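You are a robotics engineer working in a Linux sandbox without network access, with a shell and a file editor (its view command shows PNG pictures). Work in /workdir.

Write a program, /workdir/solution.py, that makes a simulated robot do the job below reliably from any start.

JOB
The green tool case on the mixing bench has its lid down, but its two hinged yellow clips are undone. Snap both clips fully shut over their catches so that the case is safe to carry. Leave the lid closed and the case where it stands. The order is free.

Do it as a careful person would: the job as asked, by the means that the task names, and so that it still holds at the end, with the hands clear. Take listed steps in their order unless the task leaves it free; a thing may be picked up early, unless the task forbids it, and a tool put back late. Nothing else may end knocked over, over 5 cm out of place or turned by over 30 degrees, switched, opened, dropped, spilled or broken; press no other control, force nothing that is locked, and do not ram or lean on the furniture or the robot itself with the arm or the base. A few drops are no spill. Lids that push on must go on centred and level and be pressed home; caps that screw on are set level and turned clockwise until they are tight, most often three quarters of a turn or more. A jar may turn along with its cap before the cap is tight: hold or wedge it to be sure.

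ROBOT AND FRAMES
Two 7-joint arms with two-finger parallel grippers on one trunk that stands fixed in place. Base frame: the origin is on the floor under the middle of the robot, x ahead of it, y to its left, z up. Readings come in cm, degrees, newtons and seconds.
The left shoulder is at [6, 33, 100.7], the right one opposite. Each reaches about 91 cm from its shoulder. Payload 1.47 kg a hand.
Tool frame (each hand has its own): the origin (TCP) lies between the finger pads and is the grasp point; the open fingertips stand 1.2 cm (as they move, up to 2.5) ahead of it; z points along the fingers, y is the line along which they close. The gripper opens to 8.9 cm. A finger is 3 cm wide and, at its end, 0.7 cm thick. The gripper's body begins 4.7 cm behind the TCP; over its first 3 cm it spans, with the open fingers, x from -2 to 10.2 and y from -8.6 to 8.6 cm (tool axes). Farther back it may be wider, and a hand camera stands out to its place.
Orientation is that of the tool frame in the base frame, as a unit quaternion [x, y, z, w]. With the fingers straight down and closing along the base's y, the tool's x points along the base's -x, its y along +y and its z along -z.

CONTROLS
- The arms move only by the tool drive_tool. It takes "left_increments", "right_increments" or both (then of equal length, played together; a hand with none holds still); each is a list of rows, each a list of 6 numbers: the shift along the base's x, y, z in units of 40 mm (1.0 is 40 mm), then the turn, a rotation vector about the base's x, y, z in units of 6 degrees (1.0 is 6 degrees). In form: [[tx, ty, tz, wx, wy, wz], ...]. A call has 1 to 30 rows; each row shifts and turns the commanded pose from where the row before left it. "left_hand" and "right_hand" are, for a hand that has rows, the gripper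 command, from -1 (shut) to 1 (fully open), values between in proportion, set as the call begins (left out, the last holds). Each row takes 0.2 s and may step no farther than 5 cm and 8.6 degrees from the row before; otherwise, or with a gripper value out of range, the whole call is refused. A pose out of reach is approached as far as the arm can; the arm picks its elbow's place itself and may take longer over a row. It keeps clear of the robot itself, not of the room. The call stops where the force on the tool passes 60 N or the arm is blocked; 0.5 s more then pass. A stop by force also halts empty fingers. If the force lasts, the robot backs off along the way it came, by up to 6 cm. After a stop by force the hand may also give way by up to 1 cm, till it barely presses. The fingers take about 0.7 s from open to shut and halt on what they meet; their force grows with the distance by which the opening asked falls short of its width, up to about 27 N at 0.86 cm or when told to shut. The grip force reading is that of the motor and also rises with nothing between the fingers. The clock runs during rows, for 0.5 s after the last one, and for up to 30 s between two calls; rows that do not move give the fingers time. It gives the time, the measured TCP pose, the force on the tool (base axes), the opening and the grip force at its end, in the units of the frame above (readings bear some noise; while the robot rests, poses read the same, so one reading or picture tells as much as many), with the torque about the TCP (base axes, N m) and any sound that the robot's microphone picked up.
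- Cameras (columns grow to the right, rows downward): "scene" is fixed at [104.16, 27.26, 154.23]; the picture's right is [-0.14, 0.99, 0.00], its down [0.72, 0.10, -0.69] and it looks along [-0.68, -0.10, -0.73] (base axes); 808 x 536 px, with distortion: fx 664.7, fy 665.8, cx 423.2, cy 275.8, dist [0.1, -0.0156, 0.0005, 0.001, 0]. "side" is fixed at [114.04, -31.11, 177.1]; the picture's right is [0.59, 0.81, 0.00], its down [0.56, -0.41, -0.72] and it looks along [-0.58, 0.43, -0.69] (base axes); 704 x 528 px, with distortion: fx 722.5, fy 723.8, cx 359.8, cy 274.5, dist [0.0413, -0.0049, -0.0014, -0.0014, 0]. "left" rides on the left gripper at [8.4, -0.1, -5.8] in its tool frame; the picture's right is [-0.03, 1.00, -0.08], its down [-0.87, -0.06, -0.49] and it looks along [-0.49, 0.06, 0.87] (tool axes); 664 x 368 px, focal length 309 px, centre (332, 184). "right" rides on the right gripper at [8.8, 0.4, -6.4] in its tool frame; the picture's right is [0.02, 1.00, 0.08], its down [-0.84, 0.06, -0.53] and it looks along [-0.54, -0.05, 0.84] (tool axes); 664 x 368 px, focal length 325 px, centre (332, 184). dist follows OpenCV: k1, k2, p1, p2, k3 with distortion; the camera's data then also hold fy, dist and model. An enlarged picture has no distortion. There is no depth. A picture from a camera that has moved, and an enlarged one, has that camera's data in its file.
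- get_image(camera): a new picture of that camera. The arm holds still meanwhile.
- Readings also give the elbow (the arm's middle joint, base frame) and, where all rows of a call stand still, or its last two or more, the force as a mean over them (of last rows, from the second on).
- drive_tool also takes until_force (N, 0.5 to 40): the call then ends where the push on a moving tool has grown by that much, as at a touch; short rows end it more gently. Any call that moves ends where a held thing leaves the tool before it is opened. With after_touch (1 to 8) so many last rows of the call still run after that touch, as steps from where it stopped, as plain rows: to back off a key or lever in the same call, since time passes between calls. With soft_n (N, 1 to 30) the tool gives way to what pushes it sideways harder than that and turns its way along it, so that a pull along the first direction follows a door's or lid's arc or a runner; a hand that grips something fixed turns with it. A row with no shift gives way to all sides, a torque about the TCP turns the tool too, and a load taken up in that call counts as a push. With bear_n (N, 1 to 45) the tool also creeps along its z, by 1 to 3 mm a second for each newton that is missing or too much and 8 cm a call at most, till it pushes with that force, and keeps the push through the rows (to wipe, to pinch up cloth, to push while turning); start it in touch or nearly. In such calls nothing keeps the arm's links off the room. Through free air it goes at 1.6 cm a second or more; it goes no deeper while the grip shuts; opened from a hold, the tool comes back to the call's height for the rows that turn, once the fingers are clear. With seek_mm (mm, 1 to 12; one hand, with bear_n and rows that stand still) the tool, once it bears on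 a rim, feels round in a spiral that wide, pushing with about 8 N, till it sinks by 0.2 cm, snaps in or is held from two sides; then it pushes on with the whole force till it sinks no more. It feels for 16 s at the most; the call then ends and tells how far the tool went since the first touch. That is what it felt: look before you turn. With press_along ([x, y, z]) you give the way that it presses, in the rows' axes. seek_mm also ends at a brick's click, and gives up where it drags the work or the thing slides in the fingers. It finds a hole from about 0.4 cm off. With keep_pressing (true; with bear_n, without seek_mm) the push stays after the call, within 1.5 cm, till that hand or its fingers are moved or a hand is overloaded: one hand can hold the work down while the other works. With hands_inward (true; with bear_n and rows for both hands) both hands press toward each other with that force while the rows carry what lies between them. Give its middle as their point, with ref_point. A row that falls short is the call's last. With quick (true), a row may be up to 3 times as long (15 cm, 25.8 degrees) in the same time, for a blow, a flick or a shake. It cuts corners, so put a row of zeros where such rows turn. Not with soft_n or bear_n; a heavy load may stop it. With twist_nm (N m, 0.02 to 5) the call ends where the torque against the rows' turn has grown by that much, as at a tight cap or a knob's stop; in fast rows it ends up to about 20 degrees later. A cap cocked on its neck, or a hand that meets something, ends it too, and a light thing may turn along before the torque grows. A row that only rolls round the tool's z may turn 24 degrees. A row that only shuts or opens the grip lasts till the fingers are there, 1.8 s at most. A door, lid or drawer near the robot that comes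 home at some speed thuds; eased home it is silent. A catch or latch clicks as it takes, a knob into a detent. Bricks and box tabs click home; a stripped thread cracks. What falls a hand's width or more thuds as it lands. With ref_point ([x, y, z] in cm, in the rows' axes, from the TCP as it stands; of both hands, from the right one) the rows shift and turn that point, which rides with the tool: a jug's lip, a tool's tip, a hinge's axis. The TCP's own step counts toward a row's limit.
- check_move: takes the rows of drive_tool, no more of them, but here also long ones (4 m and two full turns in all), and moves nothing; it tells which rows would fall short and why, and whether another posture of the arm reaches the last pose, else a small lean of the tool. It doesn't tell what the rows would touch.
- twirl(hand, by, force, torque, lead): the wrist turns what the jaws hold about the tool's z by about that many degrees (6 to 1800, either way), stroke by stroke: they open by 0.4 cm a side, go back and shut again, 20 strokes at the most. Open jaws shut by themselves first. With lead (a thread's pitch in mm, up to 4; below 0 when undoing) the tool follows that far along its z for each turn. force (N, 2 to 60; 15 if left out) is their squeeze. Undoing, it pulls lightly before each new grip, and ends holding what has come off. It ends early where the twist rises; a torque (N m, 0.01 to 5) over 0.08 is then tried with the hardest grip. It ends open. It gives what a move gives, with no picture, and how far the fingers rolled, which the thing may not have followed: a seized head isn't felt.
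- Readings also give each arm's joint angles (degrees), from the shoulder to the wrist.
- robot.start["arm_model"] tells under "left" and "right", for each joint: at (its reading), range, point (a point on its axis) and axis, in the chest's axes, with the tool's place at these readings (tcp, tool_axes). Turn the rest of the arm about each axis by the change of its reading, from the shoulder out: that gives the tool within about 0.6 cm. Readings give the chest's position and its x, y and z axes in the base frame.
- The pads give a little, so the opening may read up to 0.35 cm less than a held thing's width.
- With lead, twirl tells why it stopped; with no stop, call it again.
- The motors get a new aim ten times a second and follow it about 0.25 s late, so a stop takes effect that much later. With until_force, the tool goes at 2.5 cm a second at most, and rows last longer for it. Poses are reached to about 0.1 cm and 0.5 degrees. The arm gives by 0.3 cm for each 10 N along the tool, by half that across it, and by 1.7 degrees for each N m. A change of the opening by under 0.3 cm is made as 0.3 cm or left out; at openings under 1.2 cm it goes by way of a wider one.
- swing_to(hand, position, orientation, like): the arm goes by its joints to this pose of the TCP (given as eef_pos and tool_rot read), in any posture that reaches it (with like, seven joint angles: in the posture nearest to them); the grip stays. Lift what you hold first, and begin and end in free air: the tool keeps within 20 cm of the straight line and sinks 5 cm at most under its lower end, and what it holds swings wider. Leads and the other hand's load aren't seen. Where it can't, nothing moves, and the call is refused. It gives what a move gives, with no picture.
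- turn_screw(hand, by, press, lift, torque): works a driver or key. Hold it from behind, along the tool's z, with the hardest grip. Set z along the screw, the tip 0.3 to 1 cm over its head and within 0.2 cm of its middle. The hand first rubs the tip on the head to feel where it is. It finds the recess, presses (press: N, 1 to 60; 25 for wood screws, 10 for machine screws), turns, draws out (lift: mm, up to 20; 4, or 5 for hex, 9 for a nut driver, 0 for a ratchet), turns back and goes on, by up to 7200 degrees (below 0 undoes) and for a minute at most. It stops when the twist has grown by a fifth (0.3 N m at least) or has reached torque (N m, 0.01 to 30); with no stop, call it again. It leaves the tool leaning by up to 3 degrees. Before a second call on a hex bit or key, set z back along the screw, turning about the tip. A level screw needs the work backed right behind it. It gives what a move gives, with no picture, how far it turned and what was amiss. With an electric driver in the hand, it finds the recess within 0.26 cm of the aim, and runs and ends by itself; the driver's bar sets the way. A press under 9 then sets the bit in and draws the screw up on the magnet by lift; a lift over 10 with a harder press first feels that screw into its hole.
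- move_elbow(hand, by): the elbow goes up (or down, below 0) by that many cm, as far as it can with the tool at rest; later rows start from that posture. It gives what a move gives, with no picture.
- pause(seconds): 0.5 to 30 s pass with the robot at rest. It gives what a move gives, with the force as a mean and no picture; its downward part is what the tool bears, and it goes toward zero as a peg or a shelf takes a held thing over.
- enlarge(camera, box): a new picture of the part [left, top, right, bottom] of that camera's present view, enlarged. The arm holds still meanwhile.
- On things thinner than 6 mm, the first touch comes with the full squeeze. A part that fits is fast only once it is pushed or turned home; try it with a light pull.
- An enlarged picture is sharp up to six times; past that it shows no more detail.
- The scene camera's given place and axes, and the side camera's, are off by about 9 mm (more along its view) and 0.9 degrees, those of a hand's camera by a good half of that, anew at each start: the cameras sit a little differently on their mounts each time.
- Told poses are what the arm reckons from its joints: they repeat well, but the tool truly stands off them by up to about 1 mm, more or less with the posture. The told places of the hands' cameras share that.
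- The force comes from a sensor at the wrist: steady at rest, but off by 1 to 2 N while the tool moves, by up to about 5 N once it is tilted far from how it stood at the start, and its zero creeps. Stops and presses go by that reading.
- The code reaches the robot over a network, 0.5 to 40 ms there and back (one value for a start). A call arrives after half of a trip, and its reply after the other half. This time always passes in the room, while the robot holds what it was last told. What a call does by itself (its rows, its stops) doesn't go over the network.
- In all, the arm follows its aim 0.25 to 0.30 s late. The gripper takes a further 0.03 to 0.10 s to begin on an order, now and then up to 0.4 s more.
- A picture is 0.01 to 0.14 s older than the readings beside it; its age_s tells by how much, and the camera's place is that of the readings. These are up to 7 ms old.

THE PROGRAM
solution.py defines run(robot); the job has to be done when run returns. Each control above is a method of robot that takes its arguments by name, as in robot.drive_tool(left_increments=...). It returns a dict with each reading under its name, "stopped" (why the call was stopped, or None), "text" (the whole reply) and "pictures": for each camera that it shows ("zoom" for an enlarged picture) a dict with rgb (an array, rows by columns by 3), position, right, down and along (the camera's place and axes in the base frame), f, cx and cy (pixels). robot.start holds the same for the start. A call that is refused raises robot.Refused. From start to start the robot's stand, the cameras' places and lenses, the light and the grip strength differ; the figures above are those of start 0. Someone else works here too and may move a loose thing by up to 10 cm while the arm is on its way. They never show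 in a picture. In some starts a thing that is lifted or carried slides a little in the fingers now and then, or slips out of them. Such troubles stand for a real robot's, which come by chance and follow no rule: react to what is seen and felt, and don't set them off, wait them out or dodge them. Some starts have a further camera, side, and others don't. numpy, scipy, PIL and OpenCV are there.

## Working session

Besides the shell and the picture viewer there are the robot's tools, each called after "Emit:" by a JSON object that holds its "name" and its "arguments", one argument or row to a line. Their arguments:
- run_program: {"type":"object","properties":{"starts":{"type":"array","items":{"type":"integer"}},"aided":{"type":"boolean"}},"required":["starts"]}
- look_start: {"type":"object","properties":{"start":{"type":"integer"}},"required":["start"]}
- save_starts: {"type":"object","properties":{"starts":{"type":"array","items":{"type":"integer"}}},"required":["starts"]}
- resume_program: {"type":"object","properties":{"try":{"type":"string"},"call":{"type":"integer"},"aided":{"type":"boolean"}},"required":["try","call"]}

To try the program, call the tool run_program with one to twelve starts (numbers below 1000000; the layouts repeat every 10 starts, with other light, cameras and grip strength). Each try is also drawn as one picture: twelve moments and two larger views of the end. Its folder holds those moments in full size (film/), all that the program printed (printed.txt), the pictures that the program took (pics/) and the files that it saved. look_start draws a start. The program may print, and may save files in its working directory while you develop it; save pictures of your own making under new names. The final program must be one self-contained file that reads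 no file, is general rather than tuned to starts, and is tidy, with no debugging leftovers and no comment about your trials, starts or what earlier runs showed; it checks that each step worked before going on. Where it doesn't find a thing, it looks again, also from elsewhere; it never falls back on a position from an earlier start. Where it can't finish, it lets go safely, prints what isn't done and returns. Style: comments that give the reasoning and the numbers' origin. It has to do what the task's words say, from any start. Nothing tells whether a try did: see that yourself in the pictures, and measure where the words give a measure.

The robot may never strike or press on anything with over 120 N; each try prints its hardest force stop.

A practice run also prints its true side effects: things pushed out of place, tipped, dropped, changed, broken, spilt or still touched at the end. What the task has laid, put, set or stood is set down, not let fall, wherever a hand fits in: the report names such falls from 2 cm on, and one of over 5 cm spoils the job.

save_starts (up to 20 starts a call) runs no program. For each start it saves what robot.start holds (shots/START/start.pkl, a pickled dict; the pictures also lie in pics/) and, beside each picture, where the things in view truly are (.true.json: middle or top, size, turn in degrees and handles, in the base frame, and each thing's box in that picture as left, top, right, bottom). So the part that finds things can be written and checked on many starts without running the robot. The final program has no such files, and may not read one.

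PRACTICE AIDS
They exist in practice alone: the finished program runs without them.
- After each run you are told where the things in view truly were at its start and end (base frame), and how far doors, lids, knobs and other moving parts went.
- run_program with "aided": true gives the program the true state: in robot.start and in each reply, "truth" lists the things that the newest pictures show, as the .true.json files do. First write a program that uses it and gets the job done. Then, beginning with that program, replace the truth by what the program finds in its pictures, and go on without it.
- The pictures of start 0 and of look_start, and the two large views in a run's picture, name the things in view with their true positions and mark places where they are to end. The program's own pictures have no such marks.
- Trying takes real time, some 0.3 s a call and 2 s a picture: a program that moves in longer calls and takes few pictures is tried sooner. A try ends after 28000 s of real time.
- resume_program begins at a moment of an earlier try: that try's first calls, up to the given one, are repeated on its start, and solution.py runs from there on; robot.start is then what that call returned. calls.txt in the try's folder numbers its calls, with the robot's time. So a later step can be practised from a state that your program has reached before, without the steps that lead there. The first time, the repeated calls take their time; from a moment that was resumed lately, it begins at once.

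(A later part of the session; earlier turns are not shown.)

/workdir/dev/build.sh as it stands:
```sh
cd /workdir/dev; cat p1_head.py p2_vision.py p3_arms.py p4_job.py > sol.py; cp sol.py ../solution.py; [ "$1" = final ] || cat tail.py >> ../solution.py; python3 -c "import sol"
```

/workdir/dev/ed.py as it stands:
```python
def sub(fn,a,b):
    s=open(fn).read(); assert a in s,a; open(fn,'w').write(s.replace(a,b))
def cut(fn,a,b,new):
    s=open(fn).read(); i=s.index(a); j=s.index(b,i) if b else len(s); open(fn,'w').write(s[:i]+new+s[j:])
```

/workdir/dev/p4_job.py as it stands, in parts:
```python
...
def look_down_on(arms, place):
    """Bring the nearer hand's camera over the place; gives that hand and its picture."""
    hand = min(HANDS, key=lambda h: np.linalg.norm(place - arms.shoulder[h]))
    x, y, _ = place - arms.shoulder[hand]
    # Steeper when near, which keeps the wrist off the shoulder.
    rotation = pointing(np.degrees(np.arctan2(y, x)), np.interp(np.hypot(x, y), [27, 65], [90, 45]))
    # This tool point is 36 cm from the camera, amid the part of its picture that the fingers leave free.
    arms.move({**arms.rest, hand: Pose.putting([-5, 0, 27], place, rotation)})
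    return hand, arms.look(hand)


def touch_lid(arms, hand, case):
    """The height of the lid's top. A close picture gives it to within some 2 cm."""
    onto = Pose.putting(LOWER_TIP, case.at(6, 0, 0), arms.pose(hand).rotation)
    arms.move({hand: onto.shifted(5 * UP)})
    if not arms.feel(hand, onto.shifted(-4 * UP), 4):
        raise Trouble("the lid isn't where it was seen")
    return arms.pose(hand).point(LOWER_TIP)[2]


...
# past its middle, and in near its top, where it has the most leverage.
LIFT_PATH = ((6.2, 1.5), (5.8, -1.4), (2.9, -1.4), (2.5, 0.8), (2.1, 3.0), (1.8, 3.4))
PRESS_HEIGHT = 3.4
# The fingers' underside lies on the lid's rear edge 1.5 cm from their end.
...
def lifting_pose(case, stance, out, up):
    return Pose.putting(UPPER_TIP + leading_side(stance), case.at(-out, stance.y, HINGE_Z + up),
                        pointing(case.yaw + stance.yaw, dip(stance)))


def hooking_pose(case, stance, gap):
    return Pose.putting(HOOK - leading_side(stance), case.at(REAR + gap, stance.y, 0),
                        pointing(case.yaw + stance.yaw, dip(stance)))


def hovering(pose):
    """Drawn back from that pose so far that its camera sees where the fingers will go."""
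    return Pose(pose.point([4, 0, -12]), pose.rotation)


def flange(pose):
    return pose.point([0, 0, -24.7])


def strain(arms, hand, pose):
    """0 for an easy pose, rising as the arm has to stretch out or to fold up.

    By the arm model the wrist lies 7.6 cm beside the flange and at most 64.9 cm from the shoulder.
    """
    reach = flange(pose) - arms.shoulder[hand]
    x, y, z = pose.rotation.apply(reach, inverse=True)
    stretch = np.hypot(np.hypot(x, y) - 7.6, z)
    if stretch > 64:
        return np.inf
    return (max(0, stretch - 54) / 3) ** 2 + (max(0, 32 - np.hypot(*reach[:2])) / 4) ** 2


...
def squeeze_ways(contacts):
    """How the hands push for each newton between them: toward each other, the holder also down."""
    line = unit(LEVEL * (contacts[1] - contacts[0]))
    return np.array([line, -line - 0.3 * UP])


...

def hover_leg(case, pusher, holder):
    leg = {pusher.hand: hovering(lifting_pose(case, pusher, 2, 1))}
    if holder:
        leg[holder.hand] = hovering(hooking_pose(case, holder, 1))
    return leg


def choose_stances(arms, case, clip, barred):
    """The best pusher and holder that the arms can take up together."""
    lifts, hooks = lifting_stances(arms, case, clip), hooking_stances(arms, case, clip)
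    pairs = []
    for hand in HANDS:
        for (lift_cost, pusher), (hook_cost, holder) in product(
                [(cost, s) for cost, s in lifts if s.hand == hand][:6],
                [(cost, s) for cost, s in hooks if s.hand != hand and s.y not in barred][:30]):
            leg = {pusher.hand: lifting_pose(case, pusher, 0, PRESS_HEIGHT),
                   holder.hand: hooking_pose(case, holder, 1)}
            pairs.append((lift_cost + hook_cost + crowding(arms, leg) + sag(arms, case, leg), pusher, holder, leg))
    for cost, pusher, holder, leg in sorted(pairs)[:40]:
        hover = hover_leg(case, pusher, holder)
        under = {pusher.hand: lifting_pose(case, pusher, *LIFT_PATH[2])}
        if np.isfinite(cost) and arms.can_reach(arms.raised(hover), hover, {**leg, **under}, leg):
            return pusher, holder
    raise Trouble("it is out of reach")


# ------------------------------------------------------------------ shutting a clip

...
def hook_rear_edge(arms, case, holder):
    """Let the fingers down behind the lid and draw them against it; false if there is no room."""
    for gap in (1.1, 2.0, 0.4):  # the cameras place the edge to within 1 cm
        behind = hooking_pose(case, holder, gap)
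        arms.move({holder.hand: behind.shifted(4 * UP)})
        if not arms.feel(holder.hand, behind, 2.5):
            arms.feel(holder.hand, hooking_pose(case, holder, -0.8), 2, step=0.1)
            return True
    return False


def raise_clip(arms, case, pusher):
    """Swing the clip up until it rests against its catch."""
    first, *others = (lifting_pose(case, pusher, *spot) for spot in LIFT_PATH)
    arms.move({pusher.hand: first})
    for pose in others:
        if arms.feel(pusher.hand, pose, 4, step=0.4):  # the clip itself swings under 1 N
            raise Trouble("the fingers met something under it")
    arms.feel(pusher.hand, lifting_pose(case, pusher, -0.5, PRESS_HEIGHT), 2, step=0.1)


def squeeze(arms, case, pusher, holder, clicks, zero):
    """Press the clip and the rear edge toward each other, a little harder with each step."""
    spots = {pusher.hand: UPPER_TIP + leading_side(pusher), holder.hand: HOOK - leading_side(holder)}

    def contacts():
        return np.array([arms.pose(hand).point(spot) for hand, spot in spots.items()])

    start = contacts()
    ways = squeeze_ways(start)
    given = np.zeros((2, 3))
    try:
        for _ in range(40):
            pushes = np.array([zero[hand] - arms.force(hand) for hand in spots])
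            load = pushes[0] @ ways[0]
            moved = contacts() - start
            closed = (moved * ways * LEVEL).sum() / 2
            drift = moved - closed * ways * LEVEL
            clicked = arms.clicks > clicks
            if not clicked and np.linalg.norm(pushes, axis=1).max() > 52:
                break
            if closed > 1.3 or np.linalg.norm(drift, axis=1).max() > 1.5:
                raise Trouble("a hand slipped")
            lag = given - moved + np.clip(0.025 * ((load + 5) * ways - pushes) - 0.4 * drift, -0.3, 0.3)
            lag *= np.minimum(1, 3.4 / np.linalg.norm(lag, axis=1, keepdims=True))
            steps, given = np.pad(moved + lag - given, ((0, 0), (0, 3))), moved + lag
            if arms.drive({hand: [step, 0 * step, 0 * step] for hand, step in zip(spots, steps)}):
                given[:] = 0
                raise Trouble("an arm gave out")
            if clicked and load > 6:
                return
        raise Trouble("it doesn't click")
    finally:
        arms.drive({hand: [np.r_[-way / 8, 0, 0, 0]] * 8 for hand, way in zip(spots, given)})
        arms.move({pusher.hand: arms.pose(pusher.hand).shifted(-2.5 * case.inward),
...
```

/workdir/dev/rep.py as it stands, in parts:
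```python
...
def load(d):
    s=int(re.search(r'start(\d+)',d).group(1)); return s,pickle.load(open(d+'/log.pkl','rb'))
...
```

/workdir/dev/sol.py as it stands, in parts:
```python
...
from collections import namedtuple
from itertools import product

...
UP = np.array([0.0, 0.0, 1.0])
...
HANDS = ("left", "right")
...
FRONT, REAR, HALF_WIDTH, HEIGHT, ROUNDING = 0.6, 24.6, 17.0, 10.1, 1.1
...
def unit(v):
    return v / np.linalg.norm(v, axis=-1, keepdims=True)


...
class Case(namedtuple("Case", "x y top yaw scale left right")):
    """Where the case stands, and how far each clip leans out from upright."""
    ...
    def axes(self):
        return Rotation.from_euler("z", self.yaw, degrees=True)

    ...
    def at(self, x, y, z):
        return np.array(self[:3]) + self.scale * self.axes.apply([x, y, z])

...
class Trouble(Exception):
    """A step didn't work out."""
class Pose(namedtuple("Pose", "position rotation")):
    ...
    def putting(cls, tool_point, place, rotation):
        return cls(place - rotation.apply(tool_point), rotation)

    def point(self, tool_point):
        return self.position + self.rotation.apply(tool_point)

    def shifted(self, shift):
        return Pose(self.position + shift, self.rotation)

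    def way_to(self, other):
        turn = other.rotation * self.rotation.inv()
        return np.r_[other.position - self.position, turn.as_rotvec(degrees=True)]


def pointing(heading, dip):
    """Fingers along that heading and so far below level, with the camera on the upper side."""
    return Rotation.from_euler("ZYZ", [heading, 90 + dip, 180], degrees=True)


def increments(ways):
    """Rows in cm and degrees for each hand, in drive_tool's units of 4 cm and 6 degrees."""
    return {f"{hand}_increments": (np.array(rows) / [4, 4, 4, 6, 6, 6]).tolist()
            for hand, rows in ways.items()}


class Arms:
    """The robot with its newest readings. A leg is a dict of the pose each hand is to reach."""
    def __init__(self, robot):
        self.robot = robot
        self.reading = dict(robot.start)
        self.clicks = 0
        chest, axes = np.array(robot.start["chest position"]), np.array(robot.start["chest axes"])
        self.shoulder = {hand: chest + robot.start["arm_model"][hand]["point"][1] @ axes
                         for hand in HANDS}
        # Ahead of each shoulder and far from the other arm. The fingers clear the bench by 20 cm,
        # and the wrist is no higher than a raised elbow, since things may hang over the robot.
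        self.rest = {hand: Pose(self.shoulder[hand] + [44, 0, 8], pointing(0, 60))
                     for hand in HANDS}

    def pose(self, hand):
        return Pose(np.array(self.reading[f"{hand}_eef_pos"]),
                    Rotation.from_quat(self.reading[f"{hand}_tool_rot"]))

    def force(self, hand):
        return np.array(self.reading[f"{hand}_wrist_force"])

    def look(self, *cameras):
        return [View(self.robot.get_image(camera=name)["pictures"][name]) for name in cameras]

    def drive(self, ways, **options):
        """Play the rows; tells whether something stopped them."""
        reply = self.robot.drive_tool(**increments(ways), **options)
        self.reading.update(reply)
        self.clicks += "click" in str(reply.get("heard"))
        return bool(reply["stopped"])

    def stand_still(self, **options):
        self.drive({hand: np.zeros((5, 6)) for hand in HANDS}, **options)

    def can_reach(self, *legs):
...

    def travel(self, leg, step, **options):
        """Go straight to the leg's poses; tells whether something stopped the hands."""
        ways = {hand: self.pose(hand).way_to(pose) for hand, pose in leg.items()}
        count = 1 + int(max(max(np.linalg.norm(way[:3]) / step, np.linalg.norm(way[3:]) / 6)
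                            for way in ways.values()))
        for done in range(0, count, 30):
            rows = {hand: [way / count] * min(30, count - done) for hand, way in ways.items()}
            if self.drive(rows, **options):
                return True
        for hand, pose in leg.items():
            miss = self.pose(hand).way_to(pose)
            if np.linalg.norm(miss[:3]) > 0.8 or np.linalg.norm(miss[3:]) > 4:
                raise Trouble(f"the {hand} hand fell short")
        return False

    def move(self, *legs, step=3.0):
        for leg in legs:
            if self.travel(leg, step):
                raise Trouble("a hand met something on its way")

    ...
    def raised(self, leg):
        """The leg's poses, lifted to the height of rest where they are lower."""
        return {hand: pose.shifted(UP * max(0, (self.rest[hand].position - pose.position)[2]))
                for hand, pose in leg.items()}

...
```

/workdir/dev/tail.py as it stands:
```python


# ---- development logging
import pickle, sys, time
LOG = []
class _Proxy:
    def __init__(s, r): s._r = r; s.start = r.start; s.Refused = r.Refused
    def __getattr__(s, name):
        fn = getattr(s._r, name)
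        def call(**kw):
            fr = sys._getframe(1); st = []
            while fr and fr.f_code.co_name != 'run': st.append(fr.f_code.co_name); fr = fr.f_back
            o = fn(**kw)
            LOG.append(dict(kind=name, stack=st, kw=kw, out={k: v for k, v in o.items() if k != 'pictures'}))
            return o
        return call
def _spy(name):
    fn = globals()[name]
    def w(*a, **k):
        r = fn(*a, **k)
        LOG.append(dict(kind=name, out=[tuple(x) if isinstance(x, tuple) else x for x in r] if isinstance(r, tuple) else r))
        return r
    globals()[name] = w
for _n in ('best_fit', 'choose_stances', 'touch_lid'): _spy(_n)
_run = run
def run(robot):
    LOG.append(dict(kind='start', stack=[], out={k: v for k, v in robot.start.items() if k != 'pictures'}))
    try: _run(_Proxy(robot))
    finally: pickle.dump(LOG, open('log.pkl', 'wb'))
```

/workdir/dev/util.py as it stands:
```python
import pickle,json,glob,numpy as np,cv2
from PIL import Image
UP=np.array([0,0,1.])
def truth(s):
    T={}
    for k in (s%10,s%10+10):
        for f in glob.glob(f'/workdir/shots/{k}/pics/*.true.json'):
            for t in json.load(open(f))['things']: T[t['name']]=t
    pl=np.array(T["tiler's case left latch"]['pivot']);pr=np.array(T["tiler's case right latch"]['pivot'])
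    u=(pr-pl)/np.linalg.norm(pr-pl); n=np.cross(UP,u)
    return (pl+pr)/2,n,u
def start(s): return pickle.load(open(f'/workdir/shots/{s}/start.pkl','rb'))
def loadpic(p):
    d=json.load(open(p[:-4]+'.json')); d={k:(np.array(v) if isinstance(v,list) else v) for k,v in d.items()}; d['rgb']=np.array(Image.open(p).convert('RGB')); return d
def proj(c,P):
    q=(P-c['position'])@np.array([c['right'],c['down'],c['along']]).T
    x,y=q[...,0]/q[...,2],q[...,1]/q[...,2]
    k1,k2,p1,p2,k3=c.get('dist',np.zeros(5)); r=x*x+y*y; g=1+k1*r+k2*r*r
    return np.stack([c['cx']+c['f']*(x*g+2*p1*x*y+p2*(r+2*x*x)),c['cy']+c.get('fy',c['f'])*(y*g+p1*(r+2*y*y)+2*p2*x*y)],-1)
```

```bash
cd /workdir/dev; cat > jl.py <<'E'
import sys,pickle,numpy as np
for d in sys.argv[1:]:
    L=pickle.load(open(d+'/log.pkl','rb')); k=0; print('==',d)
    for e in L:
        if 'kw' not in e: continue
        k+=1; r=e['out']; st=[x for x in e['stack'] if x not in('drive','travel','move','w')]
        if e['kind'] in('drive_tool','swing_to','move_elbow') and st[0] in('get_ready','withdraw','look_down_on','shut_clip','swing','take_up'):
            print(k,st[0],*[(np.round(r[h+'_joint angles']).astype(int).tolist(),int(r[h+'_elbow'][2])) for h in('left','right')])
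E
python3 jl.py ../runs/010_start4 ../runs/012_start4; python3 - <<'E'
import pickle
L=pickle.load(open('/workdir/runs/012_start5/log.pkl','rb'))
print(L[-1]['out']['text'][:1200]); print(L[-1]['kw']['right_increments'][0],len(L[-1]['kw']['right_increments'])); print(L[-2]['out']['right_joint angles'])
E
```

```text
== ../runs/010_start4
2 get_ready ([61, -23, -22, 102, -8, 100, -140], 129) ([65, -23, -24, 94, -10, 107, -141], 129)
3 get_ready ([1, -22, -1, 102, 0, 90, 1], 129) ([65, -23, -24, 94, -10, 107, -141], 129)
4 get_ready ([1, -22, -1, 102, 0, 90, 1], 129) ([0, -22, 0, 101, 0, 91, 0], 129)
5 look_down_on ([1, -22, -1, 102, 0, 90, 1], 129) ([14, -28, 11, 126, 10, 39, -7], 128)
8 look_down_on ([1, -22, -1, 102, 0, 90, 1], 129) ([16, -28, 12, 125, 11, 40, -7], 128)
11 look_down_on ([2, -22, -1, 102, 0, 90, 0], 129) ([14, -28, 10, 121, 10, 44, -7], 129)
16 withdraw ([2, -22, -1, 101, 0, 90, 0], 129) ([11, -4, 18, 119, 0, 22, 2], 130)
17 withdraw ([1, -22, -1, 101, 0, 90, 1], 129) ([0, -22, 0, 102, 0, 90, 0], 129)
19 shut_clip ([11, 20, 8, 84, -20, 42, 29], 126) ([16, -18, 26, 138, 7, 18, 2], 129)
52 shut_clip ([12, 19, 7, 86, -20, 41, 30], 126) ([-104, 19, 145, 136, -37, 22, 34], 129)
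55 withdraw ([13, 14, 8, 76, -17, 56, 26], 128) ([-103, 32, 153, 129, -33, 43, 30], 128)
56 withdraw ([4, -22, -3, 102, -1, 90, 1], 129) ([-117, 33, 141, 100, -24, 97, 22], 127)
58 shut_clip ([15, 22, 7, 94, -9, 12, 8], 125) ([-114, 31, 137, 140, -47, 29, 35], 127)
93 withdraw ([22, 25, 1, 86, -10, 15, 10], 125) ([-119, 31, 143, 139, -43, 33, 36], 128)
94 withdraw ([10, -22, -7, 102, -3, 90, 3], 129) ([-121, 32, 143, 100, -23, 96, 21], 127)
96 shut_clip ([19, 22, 3, 94, -6, 12, 5], 125) ([-117, 30, 140, 140, -43, 28, 32], 128)
99 withdraw ([18, 10, 4, 94, -3, 24, 3], 128) ([-117, 41, 149, 131, -37, 49, 28], 125)
100 withdraw ([10, -23, -7, 102, -3, 90, 3], 129) ([-120, 32, 143, 100, -23, 96, 21], 127)
102 shut_clip ([20, 22, 2, 94, -6, 12, 6], 125) ([-118, 30, 140, 141, -43, 27, 32], 128)
105 withdraw ([19, 10, 3, 95, -4, 23, 4], 128) ([-117, 41, 149, 132, -38, 49, 29], 125)
106 withdraw ([9, -22, -6, 102, -3, 90, 2], 129) ([-120, 32, 142, 100, -23, 96, 21], 127)
== ../runs/012_start4
2 get_ready ([41, -9, -37, 105, -6, 83, -106], 130) ([45, -10, -40, 105, -6, 83, -105], 130)
3 get_ready ([14, -30, -12, 137, -10, 43, 8], 128) ([16, -31, -13, 136, -12, 44, 9], 128)
4 look_down_on ([14, -30, -12, 136, -10, 44, 8], 128) ([33, -27, -4, 125, -4, 40, 3], 129)
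8 withdraw ([14, -30, -12, 136, -10, 44, 8], 128) ([33, 4, -4, 112, -3, 22, 3], 129)
9 withdraw ([14, -30, -12, 136, -10, 44, 8], 128) ([15, -30, -13, 137, -11, 43, 8], 128)
11 shut_clip ([19, 20, -3, 84, -14, 40, 25], 126) ([16, -23, 29, 137, -23, 22, 45], 129)
12 shut_clip ([19, 20, -3, 85, -14, 40, 25], 126) ([7, -22, 36, 142, -32, 13, 54], 129)
42 shut_clip ([20, 20, -3, 84, -14, 40, 24], 126) ([7, -21, 37, 141, -32, 14, 56], 129)
45 withdraw ([19, 20, -3, 84, -14, 40, 24], 126) ([15, -23, 30, 137, -24, 22, 47], 129)
46 withdraw ([12, -30, -10, 137, -10, 44, 7], 128) ([14, -30, -12, 136, -11, 44, 8], 128)
48 shut_clip ([7, 9, 52, 107, -65, 46, 85], 129) ([18, 37, -12, 64, 42, 44, -49], 121)
49 shut_clip ([10, 13, 50, 110, -75, 45, 95], 128) ([18, 36, -12, 64, 42, 43, -50], 121)
105 withdraw ([13, 22, 50, 96, -74, 52, 85], 126) ([16, 52, -10, 40, 36, 49, -41], 114)
clock: 7.9
left_eef_pos: [50.04, 32.98, 108.7]
left_tool_rot: [0.745, -0.662, 0.077, 0.0]
left_wrist_force: [0.0, 0.2, -0.1]
left_moment: [-0.03, 0.0, 0.0]
left_width: 0.0
left_gripper_force: 22.7
left_joint angles: [72.4, -31.2, -58.3, 111.6, -22.9, 78.3, -63.8]
left_elbow: [6.4, 46.49, 127.19]
right_eef_pos: [50.21, -30.99, 107.1]
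right_tool_rot: [0.746, 0.663, 0.057, -0.005]
right_wrist_force: [-0.2, 0.3, 0.3]
right_moment: [-0.06, -0.02, -0.02]
right_width: 0.0
right_gripper_force: 22.6
right_joint angles: [19.0, -11.4, -16.9, 112.7, 1.4, 73.6, -81.3]
right_elbow: [5.7, -34.71, 130.38]
left joints allow a turn about the tool's z of: [140.0, -260.0]
right joints allow a turn about the tool's z of: [260.0, -100.0]
the right forearm leant on something, up to 60 N
chest position: [-0.01, 0.0, 100.7]
chest axes: [[1.0, 0.0, 0.0001], [0.0, 1.0, 0.0], [-0.0001, 0.0, 1.0]]
hardest press of base, trunk or arm so far: 51 N
stops so far: 1
stopped in row 7 (right hand): the arm was blocked; the commanded pose is now the measured one
[0.0005723684210526533, 0.0008815789473684233, -0.0005263157894735795, 0.2451230011683333, -0.18034790736531733, -0.9193669432174613] 19
[20.8, -8.0, -19.2, 105.4, -2.6, 82.3, -105.5]
```

```bash
cd /workdir/dev; cp sol.py ../solution.py; cat >> ../solution.py <<'E'
def run(robot):
    a=Arms(robot); a.stand_still(left_hand=-1)
    back=lambda h,d: Rotation.from_euler('z',h,degrees=True)*Rotation.from_euler('y',d,degrees=True)*Rotation.from_quat([0,1,0,0])
    for pos,h,d in (([30,16,114],0,0),([30,12,114],65,35),([30,12,114],65,100),([30,12,116],65,135)):
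        try: a.move({'left':Pose(np.array(pos,float),back(h,d))})
        except Trouble as t: print(t); break
    a.look('left')
E
python3 - <<'E'
import sys; sys.path.insert(0,'/workdir/dev')
from util import *; from kin import fk
for l in range(10):
    row=[]
    for s in range(l,40,10):
        st=start(s)
        for h in('left','right'):
            P,A,t,X=fk(st['arm_model'][h],st[h+'_joint angles']); c=P[4]+A[4]*((P[3]-P[4])@A[4]); row.append(h[0]+'%d,%d,%d'%tuple(np.round(c)))
    print(l,*row)
E
```

```text
0 l2,16,134 r33,-43,125 l-1,51,132 r18,-28,135 l5,58,128 r17,-30,136 l10,20,136 r15,-27,136
1 l6,43,137 r3,-44,136 l5,38,138 r4,-47,136 l6,42,137 r3,-46,135 l4,39,138 r4,-44,136
2 l7,30,138 r4,-21,136 l7,31,138 r0,-16,133 l9,29,138 r7,-31,138 l15,26,136 r6,-25,137
3 l5,35,138 r2,-51,133 l5,34,138 r11,-53,132 l6,30,138 r8,-57,129 l4,35,138 r11,-54,131
4 l4,43,137 r4,-45,136 l5,34,138 r4,-42,137 l6,34,138 r12,-53,132 l6,42,137 r12,-49,134
5 l17,54,130 r3,-37,138 l6,44,136 r3,-37,138 l12,49,134 r3,-36,138 l6,48,135 r3,-37,137
6 l4,34,138 r8,-57,129 l5,33,138 r1,-53,132 l15,28,137 r7,-19,135 l5,30,138 r2,-51,133
7 l6,33,138 r8,-25,137 l3,33,138 r1,-52,132 l6,34,138 r5,-60,126 l3,35,138 r7,-56,130
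8 l4,37,138 r2,-52,132 l6,35,138 r2,-52,132 l2,34,138 r3,-48,135 l6,33,138 r2,-52,133
9 l10,29,138 r4,-24,137 l8,30,138 r4,-23,136 l11,28,137 r5,-25,137 l12,27,137 r0,-16,133
```

Emit:
{"name": "run_program", "arguments": {
  "starts": [5,3],
  "aided": true
}}

```text
start 5: the program ran to its end; ended at 13 s after 6 calls; force stops 0; side effects: none; picture: runs/013_start5/film.png
truly, at the start (base frame, cm): tiler's case left latch middle [62.8, 9.7, 90.6], turned to 80.0 degrees (shut 0.0, open 80.0); tiler's case right latch middle [74.8, -6.8, 90.6], turned to 80.0 degrees (shut 0.0, open 80.0); mixing scale tare button middle [42.2, 34.8, 87.4], slid to -0.0 (shut 0.0, open 0.2); mixing scale middle [52.0, 37.8, 86.4], turned -105.0 degrees; plaster pot middle [74.5, 47.6, 90.0], turned 74.0 degrees; tiler's case lid middle [80.2, 9.8, 94.9], turned to -0.0 degrees (shut 0.0, open 105.0); tiler's case middle [80.4, 9.9, 88.9], turned -54.0 degrees
truly, at the end (base frame, cm): tiler's case left latch middle [62.8, 9.7, 90.6], turned to 80.0 degrees (shut 0.0, open 80.0); tiler's case right latch middle [74.8, -6.8, 90.6], turned to 80.0 degrees (shut 0.0, open 80.0); mixing scale tare button middle [42.2, 34.8, 87.4], slid to -0.0 (shut 0.0, open 0.2); mixing scale middle [52.0, 37.8, 86.4], turned -105.0 degrees
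truly, parts that move: tiler's case left latch turns from 0 (shut) to 80 (open) degrees: 80 at the start, 80 to 80 on the way, 80 at the end; tiler's case right latch turns from 0 (shut) to 80 (open) degrees: 80 at the start, 80 to 80 on the way, 80 at the end; mixing scale tare button slides from 0 (shut) to 2 (open) mm: -0 at the start, -0 to -0 on the way, -0 at the end; tiler's case lid turns from 0 (shut) to 105 (open) degrees: -0 at the start, -0 to -0 on the way, -0 at the end
a hand met something on its way

start 3: the program ran to its end; ended at 11 s after 6 calls; force stops 0; side effects: none; picture: runs/013_start3/film.png
truly, at the start (base frame, cm): tiler's case left latch middle [59.7, -2.3, 90.9], turned to 80.0 degrees (shut 0.0, open 80.0); tiler's case right latch middle [59.8, -22.7, 90.9], turned to 80.0 degrees (shut 0.0, open 80.0); mixing scale tare button middle [61.7, 12.3, 87.7], slid to -0.0 (shut 0.0, open 0.2); mixing scale middle [70.2, 17.9, 86.7], turned -89.0 degrees
truly, at the end (base frame, cm): tiler's case left latch middle [59.7, -2.3, 90.9], turned to 80.0 degrees (shut 0.0, open 80.0); tiler's case right latch middle [59.8, -22.7, 90.9], turned to 80.0 degrees (shut 0.0, open 80.0); mixing scale tare button middle [61.7, 12.3, 87.7], slid to -0.0 (shut 0.0, open 0.2)
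truly, parts that move: tiler's case left latch turns from 0 (shut) to 80 (open) degrees: 80 at the start, 80 to 80 on the way, 80 at the end; tiler's case right latch turns from 0 (shut) to 80 (open) degrees: 80 at the start, 80 to 80 on the way, 80 at the end; mixing scale tare button slides from 0 (shut) to 2 (open) mm: -0 at the start, -0 to -0 on the way, -0 at the end
```

```bash
cd /workdir/runs; tail -3 013_start5/calls.txt | cut -c1-600; python3 -c "
import cv2,glob,numpy as np
f=[sorted(glob.glob(d+'/pics/*_left.png'))[-1] for d in('013_start5','013_start3')]
cv2.imwrite('/workdir/dev/up.png',np.hstack([cv2.imread(x) for x in f]))"; python3 - <<'E'
import pickle
for d in ('012_start5','012_start0','012_start7','012_start4','012_start1','012_start3','010_start0'):
  L=pickle.load(open(f'/workdir/runs/{d}/log.pkl','rb')); k=0
  for e in L:
    if isinstance(e['out'],dict):
        k+=1
        for l in e['out'].get('text','').split('\n'):
            if 'leant' in l: print(d,k,l)
E
```

```text
4 10.3 s drive_tool
5 13.1 s drive_tool
6 13.1 s get_image
012_start5 3 the right forearm leant on something, up to 8 N
012_start5 4 the right forearm leant on something, up to 60 N
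010_start0 5 the right forearm leant on something, up to 23 N
010_start0 6 the right forearm leant on something, up to 83 N
010_start0 7 the right forearm leant on something, up to 55 N
```

View /workdir/dev/up.png

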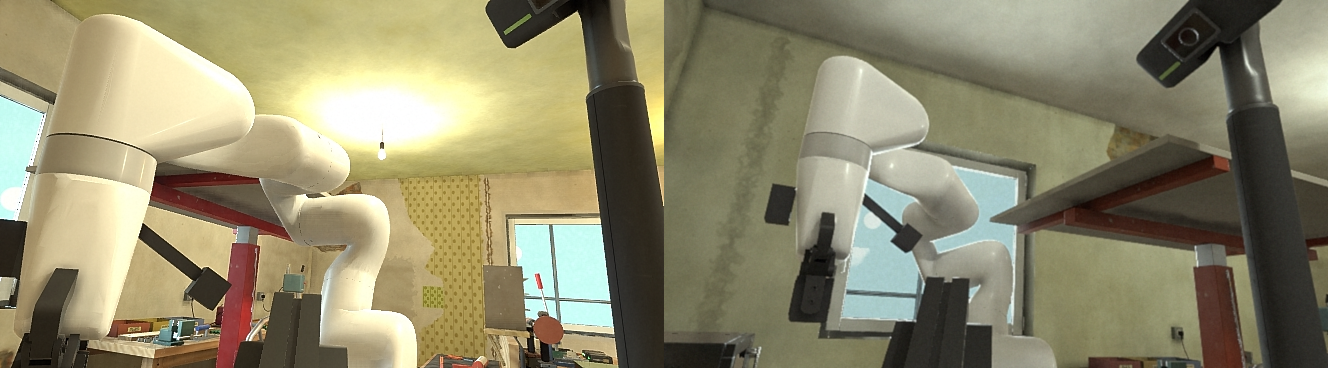

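```bash
cd /workdir/dev; python3 rep.py squeeze,plan ../runs/012_start4 | awk '/plan|click/||NR%4==0'; python3 rep.py fit ../runs/012_start{0,1,3,4,7}
```

```text
10 plan [('right', 10.2, 0, 42), ('left', 10, -20, 54)]
27 shut_cli L F 6 -1 0 @ 27.8 9.4 0.6 R F -6 -1 1 @ -0.6 10.4 -2.1 | 6.2 80.0  
31 shut_cli L F 16 -2 2 @ 27.9 9.5 0.7 R F -17 -0 2 @ -0.5 10.5 -2.0 | 5.2 80.0  
35 shut_cli L F 26 -2 5 @ 27.9 9.6 0.7 R F -27 -1 2 @ -0.4 10.5 -2.0 | 4.4 80.0  
38 shut_cli L F 30 -1 7 @ 27.8 9.6 0.7 R F -27 0 1 @ -0.3 10.5 -2.0 | 0.1 80.0 click 
39 shut_cli L F 30 1 8 @ 27.8 9.6 0.7 R F -28 1 1 @ -0.2 10.5 -2.0 | -0.0 80.0  
47 plan [('left', -10.2, -30, 42), ('right', -14, 20, 45)]
63 shut_cli L F -0 1 -0 @ -1.9 -11.1 -2.1 R F 1 -0 1 @ 27.7 -13.5 1.1 | 0.0 23.4  
67 shut_cli L F -0 1 -1 @ -1.4 -11.2 -2.1 R F 3 -1 2 @ 27.4 -13.5 1.1 | 0.0 13.4  
71 shut_cli L F -3 1 -0 @ -1.2 -11.2 -2.0 R F 6 -2 3 @ 27.1 -13.5 1.1 | 0.0 6.5  
75 shut_cli L F -7 4 1 @ -1.2 -11.2 -2.1 R F 9 -3 3 @ 27.0 -13.5 1.1 | 0.0 6.2  
79 shut_cli L F -12 4 0 @ -1.1 -11.2 -2.1 R F 16 -4 4 @ 26.9 -13.5 1.2 | 0.0 5.8  
83 shut_cli L F -17 4 0 @ -1.2 -11.2 -2.1 R F 20 -4 5 @ 26.9 -13.5 1.3 | 0.0 5.4  
87 shut_cli L F -23 6 1 @ -1.2 -11.2 -2.1 R F 26 -4 7 @ 26.8 -13.5 1.3 | 0.0 4.9  
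91 shut_cli L F -28 6 -0 @ -1.1 -11.2 -2.1 R F 31 -5 9 @ 26.8 -13.5 1.3 | 0.0 4.5  
95 shut_cli L F -32 8 0 @ -1.1 -11.2 -2.1 R F 36 -6 10 @ 26.8 -13.5 1.3 | 0.0 4.1  
99 shut_cli L F -32 8 0 @ -1.2 -11.2 -2.1 R F 36 -7 12 @ 26.8 -13.5 1.3 | 0.0 4.1  
103 shut_cli L F -0 1 -1 @ -2.0 -11.1 -1.9 R F -0 -1 0 @ 27.8 -13.5 1.0 | 0.0 6.7  
== ../runs/012_start0
3 fit -0.63 -0.28 -0.23 yaw -0.8 sc 1.000 ang 79 72 [80.0, 80.0]
5 fit 0.12 -0.32 0.74 yaw 0.6 sc 1.000 ang 100 92 [80.0, 80.0]
9 fit 0.03 -0.59 0.01 yaw 0.6 sc 1.024 ang 100 94 [80.0, 80.0]
14 fit 0.02 -0.48 0.01 yaw 0.0 sc 1.030 ang 70 65 [80.0, 80.0]
74 fit 0.01 -0.49 0.01 yaw -0.0 sc 1.029 ang 1 65 [6.7, 80.0]
99 fit 0.04 -0.47 0.01 yaw -0.1 sc 1.032 ang -2 65 [0.0, 80.0]
106 fit -0.17 0.02 0.01 yaw -0.2 sc 1.015 ang 11 76 [0.0, 80.0]
== ../runs/012_start1
3 fit -0.30 -0.68 0.50 yaw 0.2 sc 1.000 ang 82 85 [80.0, 80.0]
5 fit -0.33 0.27 0.83 yaw 0.4 sc 1.000 ang 83 95 [80.0, 80.0]
9 fit -0.40 0.58 -0.01 yaw 0.4 sc 1.030 ang 89 62 [80.0, 80.0]
14 fit 0.01 -0.19 -0.01 yaw 0.5 sc 0.999 ang 70 76 [80.0, 80.0]
51 fit 0.06 -0.13 -0.01 yaw 0.4 sc 0.996 ang -2 78 [0.0, 80.0]
58 fit 0.08 -0.08 -0.01 yaw 0.4 sc 1.005 ang -2 83 [0.0, 80.0]
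86 fit 0.05 -0.14 -0.01 yaw 0.1 sc 1.015 ang -2 -2 [0.0, 0.0]
== ../runs/012_start3
3 fit -0.75 -0.36 0.76 yaw -0.1 sc 1.000 ang 80 72 [80.0, 80.0]
5 fit -0.54 0.62 0.40 yaw -0.3 sc 1.000 ang 91 73 [80.0, 80.0]
9 fit -0.45 0.63 0.05 yaw -0.3 sc 1.008 ang 85 75 [80.0, 80.0]
14 fit 0.26 1.10 0.05 yaw 0.4 sc 0.972 ang 72 65 [80.0, 80.0]
48 fit 0.36 1.16 0.05 yaw 0.8 sc 0.968 ang 1 62 [0.0, 80.0]
55 fit 0.25 0.08 0.05 yaw -0.1 sc 0.972 ang 30 72 [0.0, 80.0]
92 fit 0.57 -0.14 0.05 yaw 0.2 sc 0.964 ang 37 -2 [0.0, 0.0]
== ../runs/012_start4
3 fit -0.18 -1.04 -0.56 yaw -1.9 sc 1.000 ang 91 76 [80.0, 80.0]
5 fit 0.65 0.19 0.37 yaw 0.9 sc 1.000 ang 81 83 [80.0, 80.0]
9 fit 0.70 0.23 -0.08 yaw 0.9 sc 1.014 ang 79 80 [80.0, 80.0]
14 fit 0.68 0.16 -0.08 yaw -0.1 sc 1.003 ang 80 74 [80.0, 80.0]
44 fit 0.61 0.13 -0.08 yaw 0.0 sc 1.002 ang -1 72 [0.0, 80.0]
51 fit 0.06 -0.04 -0.08 yaw 0.5 sc 1.017 ang 44 68 [0.0, 80.0]
== ../runs/012_start7
3 fit -0.40 -1.60 -0.82 yaw -0.4 sc 1.000 ang 95 82 [80.0, 80.0]
5 fit 0.60 0.70 -0.17 yaw -0.1 sc 1.000 ang 72 80 [80.0, 80.0]
9 fit 0.57 0.71 0.07 yaw 0.1 sc 0.992 ang 76 82 [80.0, 80.0]
14 fit 0.17 0.53 0.07 yaw 0.5 sc 1.003 ang 73 100 [80.0, 80.0]
50 fit 0.18 0.61 0.07 yaw 0.4 sc 1.001 ang -2 99 [0.0, 80.0]
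57 fit 0.09 0.43 0.07 yaw -0.3 sc 0.990 ang -2 68 [0.0, 80.0]
98 fit 0.26 0.28 0.07 yaw -0.2 sc 0.984 ang 5 -2 [0.0, 0.0]
```

```bash
cd /workdir/dev; python3 - <<'E'
from ed import *
A='p3_arms.py';J='p4_job.py'
cut(A,"        # Ahead of each shoulder","    def pose(",'''        self.away = []  # the hands that have left their rest, in that order
        self.way_out = []  # the legs that lead them back into free air

''')
cut(A,"    def travel(",None,'''    def confirm(self, leg):
        for hand, pose in leg.items():
            miss = self.pose(hand).way_to(pose)
            if np.linalg.norm(miss[:3]) > 0.8 or np.linalg.norm(miss[3:]) > 4:
                raise Trouble(f"the {hand} hand fell short")

    def travel(self, leg, step, **options):
        """Go straight to the leg's poses; tells whether something stopped the hands."""
        ways = {hand: self.pose(hand).way_to(pose) for hand, pose in leg.items()}
        count = 1 + int(max(max(np.linalg.norm(way[:3]) / step, np.linalg.norm(way[3:]) / 5)
                            for way in ways.values()))
        for done in range(0, count, 30):
            rows = {hand: [way / count] * min(30, count - done) for hand, way in ways.items()}
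            if self.drive(rows, **options):
                return True
        self.confirm(leg)
        return False

    def move(self, *legs, step=2.0):
        for leg in legs:
            if self.travel(leg, step):
                raise Trouble("a hand met something on its way")

    def feel(self, hand, pose, step=0.25):
        """Creep toward the pose; tells whether the hand touched something.

        A moving hand's force reading is noisy, so only two stops at one place are a touch.
        """
        last_stop = np.inf
        while self.travel({hand: pose}, step, until_force=3):
            if np.linalg.norm(self.pose(hand).position - last_stop) < 0.3:
                return True
            last_stop = self.pose(hand).position
        return False

    def heading(self, hand, place):
        x, y, _ = place - self.shoulder[hand]
        return np.degrees(np.arctan2(y, x))

    def swing(self, hand, pose, like):
        try:
            self.reading.update(self.robot.swing_to(
                hand=hand, position=pose.position.tolist(),
                orientation=pose.rotation.as_quat().tolist(), like=[float(angle) for angle in like]))
        except self.robot.Refused:
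            raise Trouble(f"the {hand} arm finds no way") from None
        self.confirm({hand: pose})

    def fold(self, hand, heading=0, upper_arm=(0, 5, 0)):
        """Rest with the forearm sloping down and the hand level.

        That keeps the whole arm 15 cm over the bench, and under what may hang above the robot.
        """
        place = self.shoulder[hand] + pointing(heading, -10).apply([0, 0, 61])
        self.swing(hand, Pose(place, pointing(heading, 10)), [*upper_arm, 135, 0, -40, 0])

    def get_ready(self):
        """Shut the fingers, and lower each forearm where it stands before turning it ahead."""
        self.stand_still(left_hand=-1, right_hand=-1)
        for hand in HANDS:
            with suppress(Trouble):
                self.fold(hand, self.heading(hand, self.pose(hand).position),
                          self.reading[f"{hand}_joint angles"][:3])
            self.fold(hand)

    def reach_out(self, leg, headroom):
        """From rest to above the leg's poses, elbows up and roll joints centred."""
        above = {hand: pose.shifted(headroom * UP) for hand, pose in leg.items()}
        for hand, pose in above.items():
            sense = self.robot.start["arm_model"][hand]["axis"][0][2]
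            self.away.append(hand)
            self.swing(hand, pose, [sense * self.heading(hand, flange(pose)), 15, 0, 90, 0, 45, 0])
        self.way_out = [above]

    def withdraw(self):
        while self.way_out:
            with suppress(Trouble):  # each leg leads further out, so the next is still worth going
                self.move(self.way_out.pop())
        while self.away:
            self.fold(self.away.pop())
''')
cut(J,"def flange(","def strain(","")
sub(A,"def increments(",'''def flange(pose):
    """The middle of the arm's last joint, 24.7 cm behind the TCP by the arm model."""
    return pose.point([0, 0, -24.7])


def increments(''')
sub('p1_head.py',"from itertools","from contextlib import suppress\nfrom itertools")
cut(J,"    x, y, _ = place - arms","    return hand, arms.look",'''    # Steeper when near, which keeps the wrist off the shoulder.
    steepness = np.interp(np.linalg.norm(place - arms.shoulder[hand]), [27, 70], [90, 45])
    rotation = pointing(arms.heading(hand, place), steepness)
    # This tool point is 36 cm from the camera, amid the part of its picture that the fingers leave free.
    arms.withdraw()
    arms.reach_out({hand: Pose.putting([-5, 0, 27], place, rotation)}, headroom=0)
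''')
sub(J,"onto.shifted(-4 * UP), 4)","onto.shifted(-4 * UP))")
sub(J,"behind, 2.5):\n            arms.feel(holder.hand, hooking_pose(case, holder, -0.8), 2, step=0.1)\n","behind):\n")
sub(J,"pose, 4, step=0.4)","pose, step=0.4)")
sub(J,"    arms.feel(pusher.hand, lifting_pose(case, pusher, -0.5, PRESS_HEIGHT), 2, step=0.1)\n","")
sub(J,"(1.8, 3.4))\nPRESS_HEIGHT = 3.4","(1.8, PRESS_HEIGHT))"); sub(J,"LIFT_PATH = ","PRESS_HEIGHT = 3.5\nLIFT_PATH = ")
cut(J,"def hover_leg","def choose_stances",'''def hover_leg(case, pusher, holder):
    return {holder.hand: hovering(hooking_pose(case, holder, 1)),
            pusher.hand: hovering(lifting_pose(case, pusher, 2, 1))}


''')
cut(J,"    for cost, pusher, holder, leg in sorted","# ------------------------------------------------------------------ shutting",'''    pairs = [pair[1:] for pair in sorted(pairs) if np.isfinite(pair[0])]
    if not pairs:
        raise Trouble("it is out of reach")
    arms.reach_out(hover_leg(case, *pairs[0][:2]), headroom=6)
    for pusher, holder, leg in pairs[:40]:
        hover = hover_leg(case, pusher, holder)
        under = {pusher.hand: lifting_pose(case, pusher, *LIFT_PATH[2])}
        if arms.can_reach(hover, {**leg, **under}, leg):
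            arms.move(hover)
            arms.way_out.append(hover)
            return pusher, holder
    raise Trouble("it is out of reach")


''')
cut(J,"    start = contacts()","    try:\n        for _ in range(40)",'''    def pushes():
        return np.array([zero[hand] - arms.force(hand) for hand in spots])

    def nudge(shifts):
        return arms.drive({hand: [np.r_[shift, 0, 0, 0], np.zeros(6), np.zeros(6)] for hand, shift in zip(spots, shifts)})

    toward = np.outer([1, -1], case.inward)
    for _ in range(18):
        free = (pushes() * toward).sum(1, keepdims=True) < 2.5
        if not free.any():
            break
        nudge(0.15 * toward * free)
    else:
        raise Trouble("the fingers don't meet the case")
    start = contacts()
    ways = squeeze_ways(start)
    given = np.zeros((2, 3))
''')
sub(J,'''            pushes = np.array([zero[hand] - arms.force(hand) for hand in spots])
            load = pushes[0]''','''            load = pushes()[0]''')
sub(J,"norm(pushes, axis","norm(pushes(), axis"); sub(J,"* ways - pushes)","* ways - pushes())")
sub(J,"np.pad(moved + lag - given, ((0, 0), (0, 3)))","moved + lag - given")
sub(J,"arms.drive({hand: [step, 0 * step, 0 * step] for hand, step in zip(spots, steps)})","nudge(steps)")
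sub(J,'''    hover = hover_leg(case, pusher, holder)
    arms.move(arms.raised(hover), hover)
''','')
E
sh build.sh; sed -i 's/if e\[.kind.\]==.drive_tool. and (odd/odd+=[x for x in r if "leant" in x]\n        if e["kind"] in ("drive_tool","swing_to") and (odd/' odd.py
cp sol.py ../solution.py; cat >> ../solution.py <<'E'
def run(robot):
    a=Arms(robot); a.get_ready()
    T={t['name']:t for t in robot.start['truth']}
    pl=np.array(T["tiler's case left latch"]['pivot']);pr=np.array(T["tiler's case right latch"]['pivot'])
    n=np.cross(unit(pl-pr),UP); c=Case(*((pl+pr)/2+5.3*UP),np.degrees(np.arctan2(n[1],n[0])),1,80,80)
    h='right'; R=pointing(c.yaw+90,90)
    P=lambda out,z: Pose.putting([0,0,2.43],c.at(FRONT-out,-14.5,z),R)
    a.reach_out({h:P(1,8)},6); a.move({h:P(.3,1)})
    last=0
    for out in (.3,.6,.9,1.2,1.5,1.8,2.1,2.4,2.7,3.0,3.3,3.6):
        a.move({h:P(out,last+.5)}); t=a.feel(h,P(out,-9)); p=c.axes.apply(a.pose(h).point([0,0,2.43])-c[:3],inverse=True); last=p[2]
        print('%.2f %.2f'%(FRONT-p[0],p[2]),t,end='; ')
        if not t: break
    a.move({h:P(5,2)}); a.withdraw()
E
cat tail.py >> ../solution.py
```

```text
(no output)
```

Emit:
{"name": "run_program", "arguments": {
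  "starts": [2],
  "aided": true
}}

```text
start 2: the program ran to its end; ended at 70 s after 46 calls; force stops 0; side effects: none; picture: runs/014_start2/film.png
truly, at the start (base frame, cm): tiler's case left latch middle [32.5, -43.2, 90.2], turned to 80.0 degrees (shut 0.0, open 80.0); tiler's case right latch middle [18.4, -58.0, 90.2], turned to 80.0 degrees (shut 0.0, open 80.0); tiler's case lid middle [35.7, -60.3, 94.6], turned to -0.0 degrees (shut 0.0, open 105.0); tiler's case middle [35.9, -60.5, 88.5], turned -134.0 degrees; mixing scale tare button middle [48.1, -36.0, 87.0], slid to -0.0 (shut 0.0, open 0.2); mixing scale middle [57.6, -32.2, 86.0], turned -100.0 degrees; primer pot middle [58.9, -70.1, 90.1], turned -50.0 degrees; paint pot middle [46.6, -78.3, 90.6], turned -46.0 degrees
truly, at the end (base frame, cm): tiler's case left latch middle [32.5, -43.2, 90.2], turned to 80.0 degrees (shut 0.0, open 80.0); tiler's case right latch middle [18.5, -58.0, 90.2], turned to 80.0 degrees (shut 0.0, open 80.0); mixing scale middle [57.6, -32.2, 86.0], turned -100.0 degrees; mixing scale tare button middle [48.1, -36.0, 87.0], slid to -0.0 (shut 0.0, open 0.2); plaster pot middle [74.6, -54.6, 89.6], turned -64.0 degrees; paddle mixer head middle [104.0, -33.5, 123.2], turned to 60.0 degrees (shut 0.0, open 60.0); paddle mixer plug middle [100.3, -54.7, 105.1], turned -142.0 degrees; paddle mixer cord middle [99.9, -47.5, 90.6]; primer pot middle [58.9, -70.1, 90.1], turned -50.0 degrees; tiler's case lid middle [35.8, -60.4, 94.6], turned to -0.0 degrees (shut 0.0, open 105.0)
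truly, parts that move: tiler's case left latch turns from 0 (shut) to 80 (open) degrees: 80 at the start, 80 to 80 on the way, 80 at the end; tiler's case right latch turns from 0 (shut) to 80 (open) degrees: 80 at the start, 80 to 80 on the way, 80 at the end; tiler's case lid turns from 0 (shut) to 105 (open) degrees: -0 at the start, -0 to -0 on the way, -0 at the end; mixing scale tare button slides from 0 (shut) to 2 (open) mm: -0 at the start, -0 to -0 on the way, -0 at the end; paddle mixer head turns from 0 (shut) to 60 (open) degrees: 60 at the start, 60 to 60 on the way, 60 at the end
0.23 0.03 True; 0.64 -0.69 True; 0.83 -0.75 True; 1.25 -0.74 True; 1.47 -4.21 True; 1.83 -4.54 True; 2.15 -4.86 True; 2.35 -5.16 True; 2.67 -5.49 True; 2.97 -5.59 True; 3.29 -5.62 True; 3.62 -5.71 True;
```

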